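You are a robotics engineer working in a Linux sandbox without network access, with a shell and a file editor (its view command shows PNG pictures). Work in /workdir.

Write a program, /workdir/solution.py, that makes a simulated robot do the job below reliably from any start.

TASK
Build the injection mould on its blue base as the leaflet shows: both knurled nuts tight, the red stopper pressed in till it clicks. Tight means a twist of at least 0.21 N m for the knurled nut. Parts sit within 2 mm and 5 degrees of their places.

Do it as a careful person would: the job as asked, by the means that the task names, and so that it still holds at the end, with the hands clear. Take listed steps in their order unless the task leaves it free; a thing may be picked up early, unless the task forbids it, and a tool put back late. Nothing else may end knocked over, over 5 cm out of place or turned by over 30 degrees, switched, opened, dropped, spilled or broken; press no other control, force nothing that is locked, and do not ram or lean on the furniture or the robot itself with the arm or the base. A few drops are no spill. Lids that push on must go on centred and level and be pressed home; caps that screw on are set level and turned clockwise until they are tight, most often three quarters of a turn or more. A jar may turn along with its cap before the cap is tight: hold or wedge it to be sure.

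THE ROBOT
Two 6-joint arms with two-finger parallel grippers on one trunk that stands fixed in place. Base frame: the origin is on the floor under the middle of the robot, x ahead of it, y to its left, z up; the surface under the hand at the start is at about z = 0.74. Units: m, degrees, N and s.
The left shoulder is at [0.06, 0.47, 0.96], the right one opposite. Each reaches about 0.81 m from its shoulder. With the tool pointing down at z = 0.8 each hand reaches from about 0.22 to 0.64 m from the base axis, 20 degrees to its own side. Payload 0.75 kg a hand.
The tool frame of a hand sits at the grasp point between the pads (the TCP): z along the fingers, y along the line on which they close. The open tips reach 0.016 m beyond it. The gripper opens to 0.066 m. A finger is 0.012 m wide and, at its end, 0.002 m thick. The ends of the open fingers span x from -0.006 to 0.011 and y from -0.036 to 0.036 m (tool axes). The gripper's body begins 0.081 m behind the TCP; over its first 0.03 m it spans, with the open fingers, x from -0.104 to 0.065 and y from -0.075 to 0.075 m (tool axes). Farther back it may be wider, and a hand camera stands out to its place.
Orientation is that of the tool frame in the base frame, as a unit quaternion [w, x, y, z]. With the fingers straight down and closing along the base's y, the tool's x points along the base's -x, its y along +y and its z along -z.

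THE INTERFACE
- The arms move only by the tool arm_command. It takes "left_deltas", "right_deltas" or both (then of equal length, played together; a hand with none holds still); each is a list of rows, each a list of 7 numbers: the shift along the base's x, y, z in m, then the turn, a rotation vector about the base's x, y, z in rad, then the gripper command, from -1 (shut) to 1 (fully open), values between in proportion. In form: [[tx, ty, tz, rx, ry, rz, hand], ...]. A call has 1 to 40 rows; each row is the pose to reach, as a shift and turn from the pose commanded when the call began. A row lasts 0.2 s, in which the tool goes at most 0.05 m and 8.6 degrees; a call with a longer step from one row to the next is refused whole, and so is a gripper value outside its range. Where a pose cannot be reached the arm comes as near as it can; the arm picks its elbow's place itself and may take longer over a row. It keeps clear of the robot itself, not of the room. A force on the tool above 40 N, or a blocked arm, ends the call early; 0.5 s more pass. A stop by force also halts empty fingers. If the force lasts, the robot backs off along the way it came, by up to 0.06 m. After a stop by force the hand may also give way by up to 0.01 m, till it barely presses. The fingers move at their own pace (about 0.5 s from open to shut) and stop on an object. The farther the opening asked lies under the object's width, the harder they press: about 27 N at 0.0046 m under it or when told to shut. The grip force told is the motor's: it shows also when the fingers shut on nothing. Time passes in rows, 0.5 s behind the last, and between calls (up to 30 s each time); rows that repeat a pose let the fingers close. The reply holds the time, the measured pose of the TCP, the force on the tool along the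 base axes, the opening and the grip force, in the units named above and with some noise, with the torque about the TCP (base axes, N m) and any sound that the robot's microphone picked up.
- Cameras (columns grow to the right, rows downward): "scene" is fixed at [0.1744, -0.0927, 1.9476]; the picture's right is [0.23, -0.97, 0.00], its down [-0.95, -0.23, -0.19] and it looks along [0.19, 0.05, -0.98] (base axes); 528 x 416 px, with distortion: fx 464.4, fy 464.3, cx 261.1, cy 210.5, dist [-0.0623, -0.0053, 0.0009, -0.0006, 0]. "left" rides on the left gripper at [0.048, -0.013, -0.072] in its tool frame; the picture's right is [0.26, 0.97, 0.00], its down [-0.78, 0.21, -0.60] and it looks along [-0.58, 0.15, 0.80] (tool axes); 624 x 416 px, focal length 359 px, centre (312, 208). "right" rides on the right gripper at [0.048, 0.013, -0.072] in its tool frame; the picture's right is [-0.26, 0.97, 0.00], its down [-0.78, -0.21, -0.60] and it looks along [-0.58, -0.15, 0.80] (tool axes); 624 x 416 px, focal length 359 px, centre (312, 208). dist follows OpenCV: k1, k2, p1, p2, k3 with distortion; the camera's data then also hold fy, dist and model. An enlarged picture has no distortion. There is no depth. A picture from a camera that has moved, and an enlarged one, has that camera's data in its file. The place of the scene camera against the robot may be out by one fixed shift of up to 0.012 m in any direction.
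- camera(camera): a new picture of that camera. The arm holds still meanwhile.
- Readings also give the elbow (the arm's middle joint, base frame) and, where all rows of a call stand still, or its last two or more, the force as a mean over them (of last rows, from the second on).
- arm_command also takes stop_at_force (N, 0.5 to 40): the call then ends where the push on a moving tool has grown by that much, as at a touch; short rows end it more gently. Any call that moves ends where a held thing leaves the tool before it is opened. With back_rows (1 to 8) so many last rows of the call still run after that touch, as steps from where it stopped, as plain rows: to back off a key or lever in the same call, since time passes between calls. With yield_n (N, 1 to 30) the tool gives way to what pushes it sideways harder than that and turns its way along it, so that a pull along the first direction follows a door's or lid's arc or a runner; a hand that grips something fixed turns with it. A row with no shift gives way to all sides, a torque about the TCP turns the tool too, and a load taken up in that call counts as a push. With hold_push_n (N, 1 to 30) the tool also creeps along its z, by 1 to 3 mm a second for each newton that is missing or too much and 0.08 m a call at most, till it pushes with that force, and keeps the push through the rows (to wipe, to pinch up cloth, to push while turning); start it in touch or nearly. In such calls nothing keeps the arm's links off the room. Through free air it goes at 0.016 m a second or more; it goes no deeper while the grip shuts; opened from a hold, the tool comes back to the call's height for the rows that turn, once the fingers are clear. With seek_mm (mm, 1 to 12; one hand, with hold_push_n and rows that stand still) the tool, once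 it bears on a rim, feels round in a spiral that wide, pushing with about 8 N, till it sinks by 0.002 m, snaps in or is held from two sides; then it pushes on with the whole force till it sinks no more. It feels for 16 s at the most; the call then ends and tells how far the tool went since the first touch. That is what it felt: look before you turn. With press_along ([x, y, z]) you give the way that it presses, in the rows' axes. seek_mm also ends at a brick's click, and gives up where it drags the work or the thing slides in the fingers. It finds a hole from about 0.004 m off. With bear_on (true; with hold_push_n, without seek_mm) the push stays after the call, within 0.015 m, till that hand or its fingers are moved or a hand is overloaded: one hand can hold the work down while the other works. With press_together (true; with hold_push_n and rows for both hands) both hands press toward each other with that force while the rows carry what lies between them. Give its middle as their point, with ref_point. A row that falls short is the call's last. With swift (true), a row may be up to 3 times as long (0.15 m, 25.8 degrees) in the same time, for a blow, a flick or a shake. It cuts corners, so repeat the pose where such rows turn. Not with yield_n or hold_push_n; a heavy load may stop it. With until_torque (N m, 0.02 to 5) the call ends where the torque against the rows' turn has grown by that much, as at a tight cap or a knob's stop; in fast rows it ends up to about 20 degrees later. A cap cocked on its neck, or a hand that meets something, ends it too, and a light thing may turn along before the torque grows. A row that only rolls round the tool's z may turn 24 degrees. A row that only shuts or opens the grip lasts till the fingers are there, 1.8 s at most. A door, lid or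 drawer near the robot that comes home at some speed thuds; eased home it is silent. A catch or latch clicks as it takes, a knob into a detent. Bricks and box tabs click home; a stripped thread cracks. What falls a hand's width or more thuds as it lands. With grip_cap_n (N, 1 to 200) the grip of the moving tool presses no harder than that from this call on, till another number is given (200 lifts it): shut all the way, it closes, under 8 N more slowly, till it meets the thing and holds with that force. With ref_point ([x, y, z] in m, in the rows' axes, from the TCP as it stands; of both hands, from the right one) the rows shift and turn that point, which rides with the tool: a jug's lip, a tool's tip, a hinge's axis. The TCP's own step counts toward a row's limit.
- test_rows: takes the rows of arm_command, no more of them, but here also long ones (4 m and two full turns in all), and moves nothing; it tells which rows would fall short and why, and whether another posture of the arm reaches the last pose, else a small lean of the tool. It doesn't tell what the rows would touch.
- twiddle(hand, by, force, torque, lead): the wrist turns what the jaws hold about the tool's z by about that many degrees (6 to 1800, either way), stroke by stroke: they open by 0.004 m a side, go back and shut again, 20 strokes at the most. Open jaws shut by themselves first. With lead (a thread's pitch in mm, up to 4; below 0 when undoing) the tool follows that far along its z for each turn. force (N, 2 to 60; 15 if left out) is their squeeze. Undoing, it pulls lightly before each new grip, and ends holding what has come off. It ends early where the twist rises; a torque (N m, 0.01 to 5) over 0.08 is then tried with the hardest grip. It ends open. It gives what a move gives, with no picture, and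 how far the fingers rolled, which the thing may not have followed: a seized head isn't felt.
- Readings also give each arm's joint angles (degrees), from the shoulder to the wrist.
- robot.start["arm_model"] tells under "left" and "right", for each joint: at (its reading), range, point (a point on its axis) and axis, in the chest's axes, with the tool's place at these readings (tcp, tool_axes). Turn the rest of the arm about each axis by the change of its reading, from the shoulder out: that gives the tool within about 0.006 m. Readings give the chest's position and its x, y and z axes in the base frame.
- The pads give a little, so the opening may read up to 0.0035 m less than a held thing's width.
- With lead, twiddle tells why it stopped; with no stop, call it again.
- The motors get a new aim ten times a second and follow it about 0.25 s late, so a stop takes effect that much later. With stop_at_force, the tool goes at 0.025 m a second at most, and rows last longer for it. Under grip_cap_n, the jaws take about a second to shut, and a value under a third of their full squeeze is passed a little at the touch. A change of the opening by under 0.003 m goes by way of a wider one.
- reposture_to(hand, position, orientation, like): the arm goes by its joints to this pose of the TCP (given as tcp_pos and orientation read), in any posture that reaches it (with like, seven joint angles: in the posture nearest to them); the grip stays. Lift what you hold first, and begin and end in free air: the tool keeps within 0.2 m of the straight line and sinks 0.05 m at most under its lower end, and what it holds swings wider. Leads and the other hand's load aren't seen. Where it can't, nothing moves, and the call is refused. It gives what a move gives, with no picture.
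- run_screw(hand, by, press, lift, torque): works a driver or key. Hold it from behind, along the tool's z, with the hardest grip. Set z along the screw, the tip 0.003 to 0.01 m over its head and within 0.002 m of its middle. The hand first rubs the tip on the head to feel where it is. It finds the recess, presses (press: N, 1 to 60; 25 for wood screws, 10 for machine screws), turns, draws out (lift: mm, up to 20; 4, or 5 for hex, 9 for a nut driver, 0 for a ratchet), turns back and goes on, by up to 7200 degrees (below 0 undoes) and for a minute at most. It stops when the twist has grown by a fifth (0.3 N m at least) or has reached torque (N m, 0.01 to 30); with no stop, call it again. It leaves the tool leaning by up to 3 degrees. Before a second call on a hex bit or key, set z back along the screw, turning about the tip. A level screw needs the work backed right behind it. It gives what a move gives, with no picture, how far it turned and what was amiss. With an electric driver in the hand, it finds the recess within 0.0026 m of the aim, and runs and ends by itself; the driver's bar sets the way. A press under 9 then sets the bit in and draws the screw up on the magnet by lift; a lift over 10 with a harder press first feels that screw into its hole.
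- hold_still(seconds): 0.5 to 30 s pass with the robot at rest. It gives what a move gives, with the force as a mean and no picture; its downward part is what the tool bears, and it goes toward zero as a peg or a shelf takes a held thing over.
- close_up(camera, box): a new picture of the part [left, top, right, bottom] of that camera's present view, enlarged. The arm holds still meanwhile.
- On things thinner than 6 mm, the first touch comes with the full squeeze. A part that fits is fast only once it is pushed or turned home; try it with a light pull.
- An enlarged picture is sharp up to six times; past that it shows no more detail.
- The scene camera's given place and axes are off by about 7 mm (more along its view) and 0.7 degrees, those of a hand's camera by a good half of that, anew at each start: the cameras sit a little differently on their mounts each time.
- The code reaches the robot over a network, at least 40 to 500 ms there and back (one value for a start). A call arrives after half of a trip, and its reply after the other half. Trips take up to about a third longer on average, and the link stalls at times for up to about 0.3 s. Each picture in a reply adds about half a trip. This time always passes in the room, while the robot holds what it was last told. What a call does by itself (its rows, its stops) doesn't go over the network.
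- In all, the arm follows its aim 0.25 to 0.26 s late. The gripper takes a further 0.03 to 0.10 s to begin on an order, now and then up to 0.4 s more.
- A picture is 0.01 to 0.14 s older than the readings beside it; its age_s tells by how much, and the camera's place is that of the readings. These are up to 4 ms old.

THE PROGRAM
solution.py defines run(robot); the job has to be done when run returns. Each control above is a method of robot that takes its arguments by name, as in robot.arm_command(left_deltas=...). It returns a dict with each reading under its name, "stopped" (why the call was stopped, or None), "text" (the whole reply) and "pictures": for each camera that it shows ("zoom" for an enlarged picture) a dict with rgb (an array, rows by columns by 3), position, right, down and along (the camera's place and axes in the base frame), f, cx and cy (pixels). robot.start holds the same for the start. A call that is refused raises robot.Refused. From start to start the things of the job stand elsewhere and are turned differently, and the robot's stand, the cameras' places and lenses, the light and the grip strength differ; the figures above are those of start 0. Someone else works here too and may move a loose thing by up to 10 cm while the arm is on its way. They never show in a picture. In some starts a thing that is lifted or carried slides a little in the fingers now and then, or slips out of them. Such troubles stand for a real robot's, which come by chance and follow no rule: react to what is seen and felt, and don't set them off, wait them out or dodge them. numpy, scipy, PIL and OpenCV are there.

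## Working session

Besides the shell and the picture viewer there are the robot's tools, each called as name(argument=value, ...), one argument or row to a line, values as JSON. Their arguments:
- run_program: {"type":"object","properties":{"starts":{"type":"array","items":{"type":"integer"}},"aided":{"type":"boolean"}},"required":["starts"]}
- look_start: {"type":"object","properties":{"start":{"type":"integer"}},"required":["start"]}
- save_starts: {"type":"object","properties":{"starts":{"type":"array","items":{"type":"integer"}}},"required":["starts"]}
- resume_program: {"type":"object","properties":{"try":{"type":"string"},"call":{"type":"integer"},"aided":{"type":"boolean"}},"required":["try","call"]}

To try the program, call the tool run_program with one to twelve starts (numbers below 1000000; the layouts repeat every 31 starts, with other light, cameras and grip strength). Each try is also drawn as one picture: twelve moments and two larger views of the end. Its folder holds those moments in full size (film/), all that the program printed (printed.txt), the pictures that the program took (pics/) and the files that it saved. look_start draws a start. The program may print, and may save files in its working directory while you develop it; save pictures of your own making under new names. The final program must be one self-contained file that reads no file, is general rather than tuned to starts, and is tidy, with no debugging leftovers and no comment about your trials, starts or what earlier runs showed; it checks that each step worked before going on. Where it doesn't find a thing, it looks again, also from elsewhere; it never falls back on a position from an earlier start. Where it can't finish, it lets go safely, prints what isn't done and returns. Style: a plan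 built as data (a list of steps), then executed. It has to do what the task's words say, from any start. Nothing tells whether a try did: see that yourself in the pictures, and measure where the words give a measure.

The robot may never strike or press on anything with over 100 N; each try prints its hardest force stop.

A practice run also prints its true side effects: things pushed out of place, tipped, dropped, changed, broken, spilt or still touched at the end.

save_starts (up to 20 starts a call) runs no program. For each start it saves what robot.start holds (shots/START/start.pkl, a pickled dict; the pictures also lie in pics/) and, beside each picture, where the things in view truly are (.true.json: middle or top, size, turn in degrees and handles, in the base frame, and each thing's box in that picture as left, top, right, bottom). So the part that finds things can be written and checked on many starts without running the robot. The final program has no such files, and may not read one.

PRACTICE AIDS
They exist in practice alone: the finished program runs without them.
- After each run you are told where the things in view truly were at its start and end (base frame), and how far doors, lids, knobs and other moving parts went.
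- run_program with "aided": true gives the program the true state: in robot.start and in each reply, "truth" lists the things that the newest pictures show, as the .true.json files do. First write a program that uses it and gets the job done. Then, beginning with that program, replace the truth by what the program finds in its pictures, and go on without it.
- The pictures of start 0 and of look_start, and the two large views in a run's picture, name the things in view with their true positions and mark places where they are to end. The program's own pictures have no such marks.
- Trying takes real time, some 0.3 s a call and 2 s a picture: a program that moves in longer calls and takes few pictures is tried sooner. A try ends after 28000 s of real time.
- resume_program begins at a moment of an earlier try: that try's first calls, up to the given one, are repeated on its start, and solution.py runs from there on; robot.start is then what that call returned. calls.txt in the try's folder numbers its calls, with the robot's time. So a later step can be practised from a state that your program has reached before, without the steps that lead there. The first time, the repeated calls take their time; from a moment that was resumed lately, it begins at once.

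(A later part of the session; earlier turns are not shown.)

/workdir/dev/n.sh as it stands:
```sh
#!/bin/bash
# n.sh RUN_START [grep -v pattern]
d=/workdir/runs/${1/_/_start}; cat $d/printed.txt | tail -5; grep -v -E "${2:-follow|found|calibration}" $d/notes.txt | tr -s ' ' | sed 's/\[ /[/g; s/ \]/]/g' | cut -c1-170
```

run_program(
  starts=[81,33,38,49,54,55,61,39],
  aided=true,
)

```text
start 81: the program ran to its end; ended at 1346 s after 618 calls; force stops 0; side effects: none; picture: runs/028_start81/film.png
truly, at the start (base frame, m): mould base middle [0.55, -0.066, 0.803], turned -92.0 degrees; ejector plate middle [0.386, -0.073, 0.745], turned 89.0 degrees; retainer plate middle [0.435, 0.27, 0.752], turned -90.0 degrees; core plate middle [0.645, 0.15, 0.756], turned -90.0 degrees; cavity plate middle [0.378, -0.269, 0.758], turned -90.0 degrees; top plate middle [0.712, -0.456, 0.752], turned -99.0 degrees; spacer block middle [0.343, 0.037, 0.761], turned -176.0 degrees; ejector pin middle [0.51, 0.295, 0.779], turned -90.0 degrees; return spring middle [0.447, 0.379, 0.751], turned 98.0 degrees; core insert middle [0.748, 0.265, 0.749], turned -32.0 degrees; guide bush middle [0.497, -0.349, 0.763], turned -42.0 degrees; spacer block middle [0.459, 0.046, 0.768], turned 169.0 degrees; ejector pin middle [0.51, 0.235, 0.779], turned -90.0 degrees; return spring middle [0.687, 0.251, 0.759], turned 77.0 degrees; core insert middle [0.589, 0.245, 0.757], turned 6.0 degrees; guide bush middle [0.584, -0.473, 0.763], turned 94.0 degrees
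truly, at the end (base frame, m): mould base middle [0.388, -0.101, 0.803], turned -95.0 degrees; ejector plate middle [0.388, -0.101, 0.763], turned 85.0 degrees; retainer plate middle [0.388, -0.101, 0.772], turned 85.0 degrees; core plate middle [0.388, -0.101, 0.809], turned -95.0 degrees; cavity plate middle [0.388, -0.101, 0.827], turned -95.0 degrees; top plate middle [0.388, -0.101, 0.843], turned -95.0 degrees; spacer block middle [0.383, -0.159, 0.779], turned -95.0 degrees; ejector pin middle [0.39, -0.084, 0.795], turned -140.0 degrees; core insert middle [0.39, -0.084, 0.818], turned -118.0 degrees; spacer block middle [0.394, -0.043, 0.779], turned -95.0 degrees; ejector pin middle [0.387, -0.118, 0.795], turned -170.0 degrees; core insert middle [0.387, -0.118, 0.818], turned -68.0 degrees; sprue bush middle [0.389, -0.101, 0.847], turned 4.0 degrees; locating ring middle [0.389, -0.101, 0.854], turned 55.0 degrees; knurled nut middle [0.383, -0.158, 0.856], turned -132.0 degrees; knurled nut middle [0.394, -0.043, 0.856], turned 104.0 degrees
The mould is built.

start 33: the program ran to its end; ended at 2405 s after 1260 calls; force stops 0; side effects: none; picture: runs/028_start33/film.png
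truly, at the start (base frame, m): mould base middle [0.566, -0.036, 0.803], turned -90.0 degrees; ejector plate middle [0.389, 0.127, 0.753], turned 2.0 degrees; retainer plate middle [0.435, 0.32, 0.752], turned -90.0 degrees; core plate middle [0.624, 0.171, 0.756], turned -98.0 degrees; cavity plate middle [0.44, -0.25, 0.758], turned -90.0 degrees; top plate middle [0.735, -0.314, 0.751], turned -159.0 degrees; spacer block middle [0.47, 0.053, 0.761], turned 155.0 degrees; ejector pin middle [0.51, 0.345, 0.779], turned -90.0 degrees; return spring middle [0.743, 0.347, 0.751], turned -178.0 degrees; core insert middle [0.525, 0.144, 0.757], turned -17.0 degrees; guide bush middle [0.503, -0.367, 0.763], turned -16.0 degrees; spacer block middle [0.387, -0.068, 0.761], turned 36.0 degrees; ejector pin middle [0.51, 0.285, 0.779], turned -90.0 degrees; core insert middle [0.693, 0.329, 0.757], turned 77.0 degrees; guide bush middle [0.392, -0.006, 0.755], turned -43.0 degrees; sprue bush middle [0.496, -0.42, 0.764], turned -171.0 degrees
truly, at the end (base frame, m): mould base middle [0.39, 0.004, 0.803], turned -88.0 degrees; retainer plate middle [0.391, 0.004, 0.772], turned 92.0 degrees; core plate middle [0.39, 0.004, 0.809], turned -88.0 degrees; cavity plate middle [0.39, 0.005, 0.827], turned -88.0 degrees; top plate middle [0.391, 0.005, 0.843], turned -88.0 degrees; spacer block middle [0.388, 0.062, 0.779], turned 92.0 degrees; sprue bush middle [0.391, 0.004, 0.847], turned 157.0 degrees; locating ring middle [0.391, 0.005, 0.854], turned -11.0 degrees; knurled nut middle [0.388, 0.062, 0.856], turned 38.0 degrees; knurled nut middle [0.393, -0.054, 0.856], turned 68.0 degrees; dust stopper middle [0.391, 0.004, 0.866], turned -131.0 degrees; cavity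 parts board middle [0.535, -0.3, 0.75], turned -90.0 degrees
Trouble: the arm was stopped: stopped in row 12 (left hand): the held thing left the tool; the commanded pose is now the measured one
Trouble: the arm was stopped: stopped in row 10 (left hand): the held thing left the tool; the commanded pose is now the measured one
Trouble: the arm was stopped: stopped in row 14 (left hand): the held thing left the tool; the commanded pose is now the measured one
Trouble: the pin does not go into its recess
Trouble: the cavity plate does not sit right
Trouble: the top plate does not sit right
Trouble: the mould is not where it was
Trouble: the mould is not where it was
Trouble: the mould is not where it was
Trouble: the mould is not where it was
Trouble: the mould is not where it was
Trouble: the mould is not where it was
Trouble: the mould is not where it was
Trouble: the mould is not where it was
Trouble: the mould is not where it was
Trouble: the mould is not where it was
Trouble: the arm was stopped: stopped in row 9 (right hand): the held thing left the tool; the commanded pose is now the measured one
Trouble: the mould is not where it was
Trouble: the mould is not where it was
Trouble: the arm was stopped: stopped in row 23 (right hand): the held thing left the tool; the commanded pose is now the measured one
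Trouble: the top plate does not go in
Trouble: the knurled nut has moved
Trouble: the arm was stopped: stopped in row 13 (left hand): the held thing left the tool; the commanded pose is now the measured one
Trouble: the arm was stopped: stopped in row 15 (right hand): the held thing left the tool; the commanded pose is now the measured one
The mould is built.

start 38: the program ran to its end; ended at 1203 s after 642 calls; force stops 0; side effects: none; picture: runs/028_start38/film.png
truly, at the start (base frame, m): mould base middle [0.526, -0.138, 0.803], turned -90.0 degrees; ejector plate middle [0.385, 0.085, 0.753], turned -90.0 degrees; retainer plate middle [0.385, 0.22, 0.752], turned -90.0 degrees; core plate middle [0.595, 0.1, 0.756], turned -90.0 degrees; cavity plate middle [0.39, -0.35, 0.758], turned -90.0 degrees; top plate middle [0.595, -0.35, 0.754], turned -90.0 degrees; spacer block middle [0.512, -0.004, 0.768], turned 62.0 degrees; ejector pin middle [0.46, 0.245, 0.779], turned -90.0 degrees; return spring middle [0.635, 0.233, 0.759], turned 33.0 degrees; core insert middle [0.542, 0.158, 0.757], turned 83.0 degrees; guide bush middle [0.292, -0.362, 0.755], turned -92.0 degrees; spacer block middle [0.694, 0.264, 0.761], turned 15.0 degrees; ejector pin middle [0.46, 0.185, 0.779], turned -90.0 degrees; return spring middle [0.416, 0.333, 0.751], turned -112.0 degrees; core insert middle [0.441, 0.051, 0.757], turned -54.0 degrees; guide bush middle [0.392, -0.555, 0.755], turned 1.0 degrees
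truly, at the end (base frame, m): mould base middle [0.34, -0.152, 0.803], turned -94.0 degrees; ejector plate middle [0.34, -0.152, 0.763], turned -95.0 degrees; retainer plate middle [0.34, -0.152, 0.772], turned 86.0 degrees; core plate middle [0.34, -0.152, 0.809], turned -94.0 degrees; cavity plate middle [0.34, -0.152, 0.827], turned -93.0 degrees; top plate middle [0.34, -0.152, 0.843], turned -94.0 degrees; spacer block middle [0.336, -0.21, 0.779], turned 86.0 degrees; core insert middle [0.341, -0.135, 0.818], turned 71.0 degrees; spacer block middle [0.344, -0.095, 0.779], turned -94.0 degrees; sprue bush middle [0.34, -0.152, 0.847], turned -82.0 degrees; locating ring middle [0.339, -0.152, 0.854], turned 48.0 degrees; knurled nut middle [0.344, -0.094, 0.856], turned 121.0 degrees; knurled nut middle [0.336, -0.21, 0.856], turned -67.0 degrees; dust stopper middle [0.34, -0.152, 0.866], turned -115.0 degrees; cavity parts board middle [0.485, -0.4, 0.75], turned -90.0 degrees
Trouble: the core insert is not where it was
Trouble: the cavity plate does not sit right
The mould is built.

start 49: the program ran to its end; ended at 1323 s after 678 calls; force stops 0; side effects: none; picture: runs/028_start49/film.png
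truly, at the start (base frame, m): mould base middle [0.552, 0.025, 0.803], turned -94.0 degrees; ejector plate middle [0.435, 0.235, 0.753], turned -90.0 degrees; retainer plate middle [0.435, 0.37, 0.752], turned -90.0 degrees; core plate middle [0.645, 0.25, 0.756], turned -90.0 degrees; cavity plate middle [0.44, -0.2, 0.758], turned -90.0 degrees; top plate middle [0.723, -0.27, 0.752], turned -16.0 degrees; spacer block middle [0.557, 0.173, 0.769], turned -179.0 degrees; ejector pin middle [0.51, 0.395, 0.779], turned -90.0 degrees; return spring middle [0.456, 0.107, 0.751], turned 120.0 degrees; core insert middle [0.443, 0.136, 0.75], turned 3.0 degrees; guide bush middle [0.414, -0.014, 0.755], turned 143.0 degrees; spacer block middle [0.498, 0.156, 0.769], turned 106.0 degrees; ejector pin middle [0.51, 0.335, 0.779], turned -90.0 degrees; return spring middle [0.464, 0.464, 0.751], turned -151.0 degrees; core insert middle [0.666, 0.353, 0.757], turned -178.0 degrees; guide bush middle [0.414, -0.417, 0.755], turned 73.0 degrees
truly, at the end (base frame, m): mould base middle [0.391, 0.023, 0.803], turned -89.0 degrees; core plate middle [0.391, 0.023, 0.809], turned -89.0 degrees; cavity plate middle [0.391, 0.023, 0.827], turned -89.0 degrees; top plate middle [0.391, 0.023, 0.843], turned 91.0 degrees; spacer block middle [0.39, 0.081, 0.779], turned 91.0 degrees; sprue bush middle [0.391, 0.024, 0.847], turned -150.0 degrees; locating ring middle [0.391, 0.024, 0.854], turned 161.0 degrees; knurled nut middle [0.39, 0.081, 0.856], turned 35.0 degrees; knurled nut middle [0.393, -0.035, 0.856], turned 1.0 degrees; dust stopper middle [0.391, 0.024, 0.866], turned 129.0 degrees
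Trouble: the arm was stopped: stopped in row 20 (left hand): the held thing left the tool; the commanded pose is now the measured one
Trouble: the arm was stopped: stopped in row 17 (right hand): the held thing left the tool; the commanded pose is now the measured one
The mould is built.

start 54: the program ran to its end; ended at 1428 s after 747 calls; force stops 0; side effects: none; picture: runs/028_start54/film.png
truly, at the start (base frame, m): mould base middle [0.443, -0.082, 0.803], turned -96.0 degrees; ejector plate middle [0.431, 0.059, 0.753], turned 172.0 degrees; retainer plate middle [0.335, 0.27, 0.752], turned -90.0 degrees; core plate middle [0.545, 0.15, 0.756], turned -90.0 degrees; cavity plate middle [0.34, -0.3, 0.758], turned -90.0 degrees; top plate middle [0.545, -0.3, 0.754], turned -90.0 degrees; spacer block middle [0.438, 0.16, 0.769], turned -90.0 degrees; ejector pin middle [0.41, 0.295, 0.779], turned -90.0 degrees; return spring middle [0.54, 0.262, 0.759], turned 163.0 degrees; core insert middle [0.645, 0.309, 0.749], turned 92.0 degrees; guide bush middle [0.297, -0.061, 0.755], turned 29.0 degrees; spacer block middle [0.277, 0.035, 0.766], turned -163.0 degrees; ejector pin middle [0.41, 0.235, 0.779], turned -90.0 degrees; return spring middle [0.376, 0.361, 0.746], turned -175.0 degrees; core insert middle [0.586, 0.253, 0.757], turned -176.0 degrees; guide bush middle [0.624, -0.333, 0.749], turned 92.0 degrees
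truly, at the end (base frame, m): mould base middle [0.287, -0.045, 0.803], turned -91.0 degrees; retainer plate middle [0.287, -0.044, 0.772], turned 89.0 degrees; core plate middle [0.287, -0.044, 0.809], turned -91.0 degrees; cavity plate middle [0.287, -0.045, 0.827], turned -91.0 degrees; top plate middle [0.287, -0.045, 0.843], turned -91.0 degrees; spacer block middle [0.288, 0.013, 0.779], turned -91.0 degrees; guide bush middle [0.287, -0.103, 0.832], turned 24.0 degrees; spacer block middle [0.287, -0.102, 0.779], turned 90.0 degrees; sprue bush middle [0.287, -0.045, 0.847], turned -128.0 degrees; locating ring middle [0.288, -0.045, 0.854], turned -18.0 degrees; knurled nut middle [0.287, -0.103, 0.856], turned 48.0 degrees; dust stopper middle [0.287, -0.045, 0.866], turned -68.0 degrees; cavity parts board middle [0.435, -0.35, 0.75], turned -90.0 degrees
Trouble: the return spring is not where it was
Trouble: the return spring lies badly in the fingers
Trouble: the return spring is not where it was
Trouble: the return spring is not where it was
Trouble: the return spring is not where it was
Trouble: the return spring is not where it was
Trouble: the return spring is not where it was
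The mould is built.

start 55: the program ran to its end; ended at 1181 s after 616 calls; force stops 0; side effects: none; picture: runs/028_start55/film.png
truly, at the start (base frame, m): mould base middle [0.508, 0.088, 0.803], turned -82.0 degrees; ejector plate middle [0.385, 0.285, 0.753], turned -90.0 degrees; retainer plate middle [0.385, 0.42, 0.752], turned -90.0 degrees; core plate middle [0.595, 0.3, 0.756], turned -90.0 degrees; cavity plate middle [0.316, -0.112, 0.757], turned 92.0 degrees; top plate middle [0.595, -0.15, 0.754], turned -90.0 degrees; spacer block middle [0.41, 0.152, 0.761], turned 15.0 degrees; ejector pin middle [0.46, 0.445, 0.779], turned -90.0 degrees; return spring middle [0.609, 0.401, 0.759], turned -62.0 degrees; core insert middle [0.437, 0.559, 0.749], turned 22.0 degrees; guide bush middle [0.532, -0.278, 0.763], turned 17.0 degrees; spacer block middle [0.343, 0.072, 0.761], turned 97.0 degrees; ejector pin middle [0.46, 0.385, 0.779], turned -90.0 degrees; return spring middle [0.436, 0.257, 0.759], turned 63.0 degrees; core insert middle [0.507, 0.542, 0.749], turned -68.0 degrees; guide bush middle [0.555, -0.369, 0.749], turned 2.0 degrees
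truly, at the end (base frame, m): mould base middle [0.341, 0.064, 0.803], turned -88.0 degrees; ejector plate middle [0.341, 0.065, 0.763], turned 92.0 degrees; retainer plate middle [0.341, 0.065, 0.772], turned -87.0 degrees; core plate middle [0.341, 0.065, 0.809], turned -88.0 degrees; cavity plate middle [0.341, 0.065, 0.827], turned 92.0 degrees; top plate middle [0.341, 0.064, 0.843], turned -88.0 degrees; spacer block middle [0.339, 0.122, 0.779], turned -88.0 degrees; spacer block middle [0.343, 0.006, 0.779], turned -88.0 degrees; sprue bush middle [0.342, 0.065, 0.847], turned 69.0 degrees; locating ring middle [0.342, 0.065, 0.854], turned 57.0 degrees; knurled nut middle [0.339, 0.122, 0.856], turned 8.0 degrees; knurled nut middle [0.343, 0.006, 0.856], turned 134.0 degrees; dust stopper middle [0.342, 0.065, 0.866], turned -124.0 degrees; ejector parts board middle [0.485, 0.35, 0.75], turned -90.0 degrees
Trouble: the locating ring cannot be grasped where it lies
The mould is built.

start 61: the program ran to its end; ended at 1418 s after 662 calls; force stops 0; side effects: none; picture: runs/028_start61/film.png
truly, at the start (base frame, m): mould base middle [0.565, 0.023, 0.803], turned -90.0 degrees; ejector plate middle [0.369, 0.018, 0.745], turned 86.0 degrees; retainer plate middle [0.435, 0.37, 0.752], turned -90.0 degrees; core plate middle [0.645, 0.25, 0.756], turned -90.0 degrees; cavity plate middle [0.44, -0.2, 0.758], turned -90.0 degrees; top plate middle [0.66, -0.231, 0.754], turned 174.0 degrees; spacer block middle [0.372, 0.116, 0.761], turned -88.0 degrees; ejector pin middle [0.51, 0.395, 0.779], turned -90.0 degrees; return spring middle [0.433, 0.462, 0.746], turned -176.0 degrees; core insert middle [0.642, 0.346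, 0.757], turned -170.0 degrees; guide bush middle [0.613, -0.43, 0.755], turned -42.0 degrees; spacer block middle [0.476, 0.137, 0.766], turned 178.0 degrees; ejector pin middle [0.51, 0.335, 0.779], turned -90.0 degrees; return spring middle [0.677, 0.369, 0.759], turned -19.0 degrees; core insert middle [0.724, 0.379, 0.749], turned 164.0 degrees; guide bush middle [0.361, -0.059, 0.755], turned -159.0 degrees
truly, at the end (base frame, m): mould base middle [0.392, 0.034, 0.803], turned -88.0 degrees; ejector plate middle [0.392, 0.033, 0.763], turned 91.0 degrees; retainer plate middle [0.392, 0.033, 0.772], turned -89.0 degrees; core plate middle [0.391, 0.034, 0.809], turned -88.0 degrees; cavity plate middle [0.392, 0.034, 0.827], turned -89.0 degrees; top plate middle [0.392, 0.034, 0.843], turned -88.0 degrees; spacer block middle [0.393, -0.025, 0.779], turned -89.0 degrees; spacer block middle [0.39, 0.092, 0.779], turned 91.0 degrees; sprue bush middle [0.391, 0.034, 0.847], turned 34.0 degrees; locating ring middle [0.392, 0.034, 0.854], turned 20.0 degrees; knurled nut middle [0.393, -0.024, 0.856], turned 20.0 degrees; knurled nut middle [0.39, 0.092, 0.856], turned 84.0 degrees; dust stopper middle [0.391, 0.034, 0.866], turned -55.0 degrees; ejector parts board middle [0.535, 0.3, 0.75], turned -90.0 degrees
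Trouble: the return spring is not where it was
Trouble: the return spring is not where it was
Trouble: the arm was stopped: stopped in row 18 (left hand): the held thing left the tool; the commanded pose is now the measured one
The mould is built.

start 39: the program ran to its end; ended at 1132 s after 593 calls; force stops 0; side effects: none; picture: runs/028_start39/film.png
truly, at the start (base frame, m): mould base middle [0.511, -0.036, 0.803], turned -92.0 degrees; ejector plate middle [0.385, 0.185, 0.753], turned -90.0 degrees; retainer plate middle [0.385, 0.32, 0.752], turned -90.0 degrees; core plate middle [0.555, 0.177, 0.756], turned -83.0 degrees; cavity plate middle [0.39, -0.25, 0.758], turned -90.0 degrees; top plate middle [0.595, -0.25, 0.754], turned -90.0 degrees; spacer block middle [0.39, 0.465, 0.761], turned 34.0 degrees; ejector pin middle [0.46, 0.345, 0.779], turned -90.0 degrees; return spring middle [0.74, 0.327, 0.751], turned -100.0 degrees; core insert middle [0.49, 0.109, 0.757], turned 152.0 degrees; guide bush middle [0.445, -0.328, 0.763], turned 134.0 degrees; spacer block middle [0.334, -0.061, 0.761], turned 141.0 degrees; ejector pin middle [0.46, 0.285, 0.779], turned -90.0 degrees; return spring middle [0.636, 0.308, 0.759], turned 150.0 degrees; core insert middle [0.381, 0.416, 0.75], turned -4.0 degrees; guide bush middle [0.575, -0.433, 0.763], turned -10.0 degrees
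truly, at the end (base frame, m): mould base middle [0.342, 0.003, 0.803], turned -88.0 degrees; core plate middle [0.342, 0.003, 0.809], turned -88.0 degrees; cavity plate middle [0.342, 0.003, 0.827], turned -88.0 degrees; top plate middle [0.342, 0.003, 0.843], turned -88.0 degrees; spacer block middle [0.34, 0.061, 0.779], turned -88.0 degrees; sprue bush middle [0.342, 0.003, 0.847], turned -134.0 degrees; locating ring middle [0.341, 0.003, 0.854], turned 109.0 degrees; knurled nut middle [0.344, -0.055, 0.856], turned 155.0 degrees; knurled nut middle [0.34, 0.061, 0.856], turned 15.0 degrees; dust stopper middle [0.342, 0.003, 0.866], turned -99.0 degrees; cavity parts board middle [0.485, -0.3, 0.75], turned -90.0 degrees; ejector parts board middle [0.485, 0.25, 0.75], turned -90.0 degrees
Trouble: the arm was stopped: stopped in row 16 (left hand): the held thing left the tool; the commanded pose is now the measured one
The mould is built.
```

```bash
cd /workdir; dev/n.sh 028_33 'calibration|roll|settled|follow|gripped|confirm| site' | awk '/top plate on the bushes/{f=1} /first knurled/{f=0} f' | cut -c1-140 | awk 'NR<=42 || /SLIP|left the/ {print; next} {a[NR]=$0} END{for(i=NR-44;i<=NR;i++) if(a[i]!~/BLOCKED/||i%4==0) print a[i]}'
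```

```text
1314.4 c700 p129 STEP put the top plate on the bushes 1
1326.0 c705 p130 vantage 5.68 1.46 [100. 0. 0. 0.]
1333.0 c707 p131 grip top plate 0.78 [0.34 -0.14 -0.13 0.2 0.15 -0.49]
1333.0 c708 p132 mould 0.62 79.47 [0.18 0.17 1.34 0.13 0.09 0.27]
1340.6 c711 p132 sunk 119 [0.03 -0.25 117.98] OK
1344.7 c713 p132 sunk 101 [-0.93 0.03 101.29] OK
1346.4 c714 p132 sunk 93.80 [-1.3 0.44 96.05] OK
1350.9 c718 p133 matched mould 0.09 13.60 [21.54 29.58 -0.04 -0.06 -0.08 -28.78]
1350.9 c718 p133 mould 0.40 8.70 [-2.12 3.57 0.16 0.01 -0.09 -0.23]
1350.9 c718 p133 seated top plate 0.79 [-2.43 -1.32 0.78 0.03 -0.5 0.43]
1353.3 c720 p134 matched mould 0.09 9.62 [-6.53 26.05 0.09 0.01 0.05 -26.56]
1353.3 c720 p134 mould 0.44 8.53 [1.36 0.34 0.02 -0.01 0.01 -0.09]
1353.3 c720 p134 seated top plate 0.80 [-2.84 0.23 0.87 0.12 -0.56 0.52]
1353.3 c720 p134 TROUBLE Trouble('the top plate does not sit right')
1353.3 c720 p134 STEP put the top plate on the bushes 2
1356.8 c723 p136 matched mould 0.05 12.25 [-3.85 36.24 -1.05 -0.12 0.02 -34.57]
1356.8 c723 p136 mould 0.48 18.22 [0.13 0.21 0.13 -0.02 0.03 0.19]
1364.5 c727 p136 vantage 5.68 0.83 [50. -86.6 0. 0.]
1368.8 c729 p137 grip top plate 0.82 [-0.22 -0.01 0.4 -0.08 -0.06 0.04]
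1368.8 c730 p138 matched mould 0.11 18.68 [6.06 5.27 -0.72 0.06 -0.06 -30.4]
1368.8 c730 p138 mould 0.21 23.64 [0.98 -3.87 0.74 0.01 0. -0.18]
1368.8 c730 p138 TROUBLE Trouble('the mould is not where it was')
1375.3 c732 p139 grip top plate 0.85 [-0.05 -0.02 -0.01 -0.05 0.08 0.05]
1386.8 c739 p141 matched mould 0.55 364.05 [-0.15 -5.61 1.64 0.04 -0.02 -0.17]
1386.8 c739 p141 STEP put the top plate on the bushes 3
1397.4 c744 p142 vantage 5.68 0.80 [50. -86.6 0. 0.]
1402.1 c746 p143 grip top plate 0.77 [0.95 -0.01 -0.15 0.1 0.4 0.1]
1402.1 c747 p144 matched mould 0.33 41.39 [0.99 1.77 -0.93 0.02 0.15 0.48]
1402.1 c747 p144 mould 0.33 41.44 [0.95 1.77 0.77 0.03 0.12 0.39]
1402.1 c747 p144 TROUBLE Trouble('the mould is not where it was')
1408.5 c749 p145 grip top plate 0.83 [-0.04 -0.03 -0. -0.01 0.08 0.03]
1419.8 c756 p147 matched mould 0.55 364.92 [0.2 0.12 0.06 -0.18 0.01 0.02]
1419.8 c756 p147 STEP put the top plate on the bushes 4
1430.4 c761 p148 vantage 5.68 0.80 [50. -86.6 0. 0.]
1435.0 c763 p149 grip top plate 0.78 [0.57 -0.02 0.03 0.08 0.27 0.12]
1435.0 c764 p150 matched mould 0.30 40.01 [0.91 1.6 -0.79 0.17 0.16 0.45]
1435.0 c764 p150 mould 0.30 41.75 [0.86 1.55 1.05 -0. 0.13 0.35]
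1435.0 c764 p150 TROUBLE Trouble('the mould is not where it was')
1441.5 c766 p151 grip top plate 0.82 [-0.07 -0.04 0.05 0.07 0.05 0.01]
1452.8 c773 p153 matched mould 0.55 364.81 [0.05 0.03 -0.09 -0. 0.02 0.01]
1452.8 c773 p153 STEP put the top plate on the bushes 5
1463.4 c778 p154 vantage 5.68 0.80 [50. -86.6 0. 0.]
1697.8 c898 p196 TROUBLE Trouble('the arm was stopped: stopped in row 9 (right hand): the held thing left the tool; the commanded pose is no
1763.3 c932 p207 TROUBLE Trouble('the arm was stopped: stopped in row 23 (right hand): the held thing left the tool; the commanded pose is n
1756.8 c931 p207 mould 0.32 40.16 [0.89 1.72 0.76 0.09 0.12 0.39]
1756.8 c931 p207 TROUBLE Trouble('the mould is not where it was')

1774.7 c939 p208 matched mould 0.55 363.03 [0.03 0. -0.04 0. -0.01 -0.01]
1783.0 c943 p210 found top plate [450.61 -260.49 753.8] tilt 0 0.80
1783.0 c943 p210 STEP put the top plate on the bushes 15
1798.3 c949 p211 vantage 5.68 0.78 [50. -86.6 0. 0.]
1807.8 c952 p212 grip top plate 0.78 [-0.12 -0.06 0.49 0.41 0.3 0.22]
1807.8 c953 p213 matched mould 0.37 51.03 [0.98 1.04 -0.19 0.25 0.16 0.47]
1807.8 c953 p213 mould 0.37 51.81 [1.05 0.92 1.93 0.11 0.12 0.43]
1817.4 c958 p214 grip top plate 0.83 [-0.04 0.04 -0.17 -0.25 -0.15 -0.08]
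1817.4 c959 p215 mould 0.00 0.00 [0. 0. 0. 0. 0. 0.]
1829.7 c964 p215 sunk 119 [1.11 1.27 125.9] BLOCKED
1831.4 c966 p216 grip top plate 0.82 [0.01 -0. -0.18 -0.2 -0.13 -0.03]
1831.4 c967 p217 mould 0.00 0.00 [0. 0. 0. 0. 0. 0.]
1839.1 c970 p217 sunk 119 [0.65 0.48 126.53] BLOCKED
1845.1 c974 p218 grip top plate 0.83 [0. 0.01 -0.06 -0.12 0.01 -0.03]
1845.1 c975 p219 mould 0.00 0.00 [0. 0. 0. 0. 0. 0.]
1848.2 c976 p219 sunk 119 [-0.26 0.94 126.19] BLOCKED
1858.9 c982 p220 grip top plate 0.82 [0.04 0.01 -0.07 -0.12 0.52 -0.02]
1858.9 c983 p221 mould 0.00 0.00 [0. 0. 0. 0. 0. 0.]
1872.7 c990 p222 grip top plate 0.83 [0.04 0. -0.01 -0.04 0.31 0.]
1872.7 c991 p223 mould 0.00 0.00 [0. 0. 0. 0. 0. 0.]
1872.7 c991 p223 TROUBLE Trouble('the top plate does not go in')
1878.2 c993 p224 grip top plate 0.80 [0.15 0.01 -0.02 -0.05 0.02 -0.03]
1885.1 c998 p225 STEP put the top plate on the bushes 16
1893.3 c1003 p226 vantage 5.68 0.87 [86.6 -50. 0. 0.]
1901.8 c1006 p227 grip top plate 0.80 [0.61 -0.03 -0.5 -0.14 0.61 0.18]
1901.8 c1007 p228 mould 0.66 80.61 [-0.92 -0.68 1.32 0.17 0.18 -0.72]
1907.9 c1009 p228 sunk 119 [-0.3 -0.93 117.07] OK
1912.0 c1011 p228 sunk 101 [-0.68 0.09 99.94] OK
1913.7 c1012 p228 sunk 93.80 [-0.05 0.46 95.3] OK
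1919.1 c1016 p229 mould 0.67 53.51 [-0.13 -0.36 0.13 -0.18 0.19 0.35]
1919.1 c1016 p229 seated top plate 0.74 [-0.07 -0.08 -0.38 -0.69 -0.13 -0.54]
1919.1 c1016 p229 TRUE top plate [0.95 -1.05] [97. 109.] 0 0.00
```

```bash
cd /workdir; ls; wc -l src/*.py
```

```text
dev
lay.py
mont.py
pics
runs
shots
solution.py
src
start0
   104 src/a_geom.py
   149 src/b_shape.py
   177 src/c_view.py
   108 src/d_kin.py
    46 src/e_bench.py
    57 src/e_parts.py
   139 src/f_calib.py
   272 src/g_find.py
   203 src/h_arm.py
   217 src/i_plan.py
   132 src/j_scene.py
    15 src/k_steps.py
   207 src/l_look.py
   185 src/m_hand.py
   247 src/n_build.py
    66 src/z_main.py
  2324 total
```

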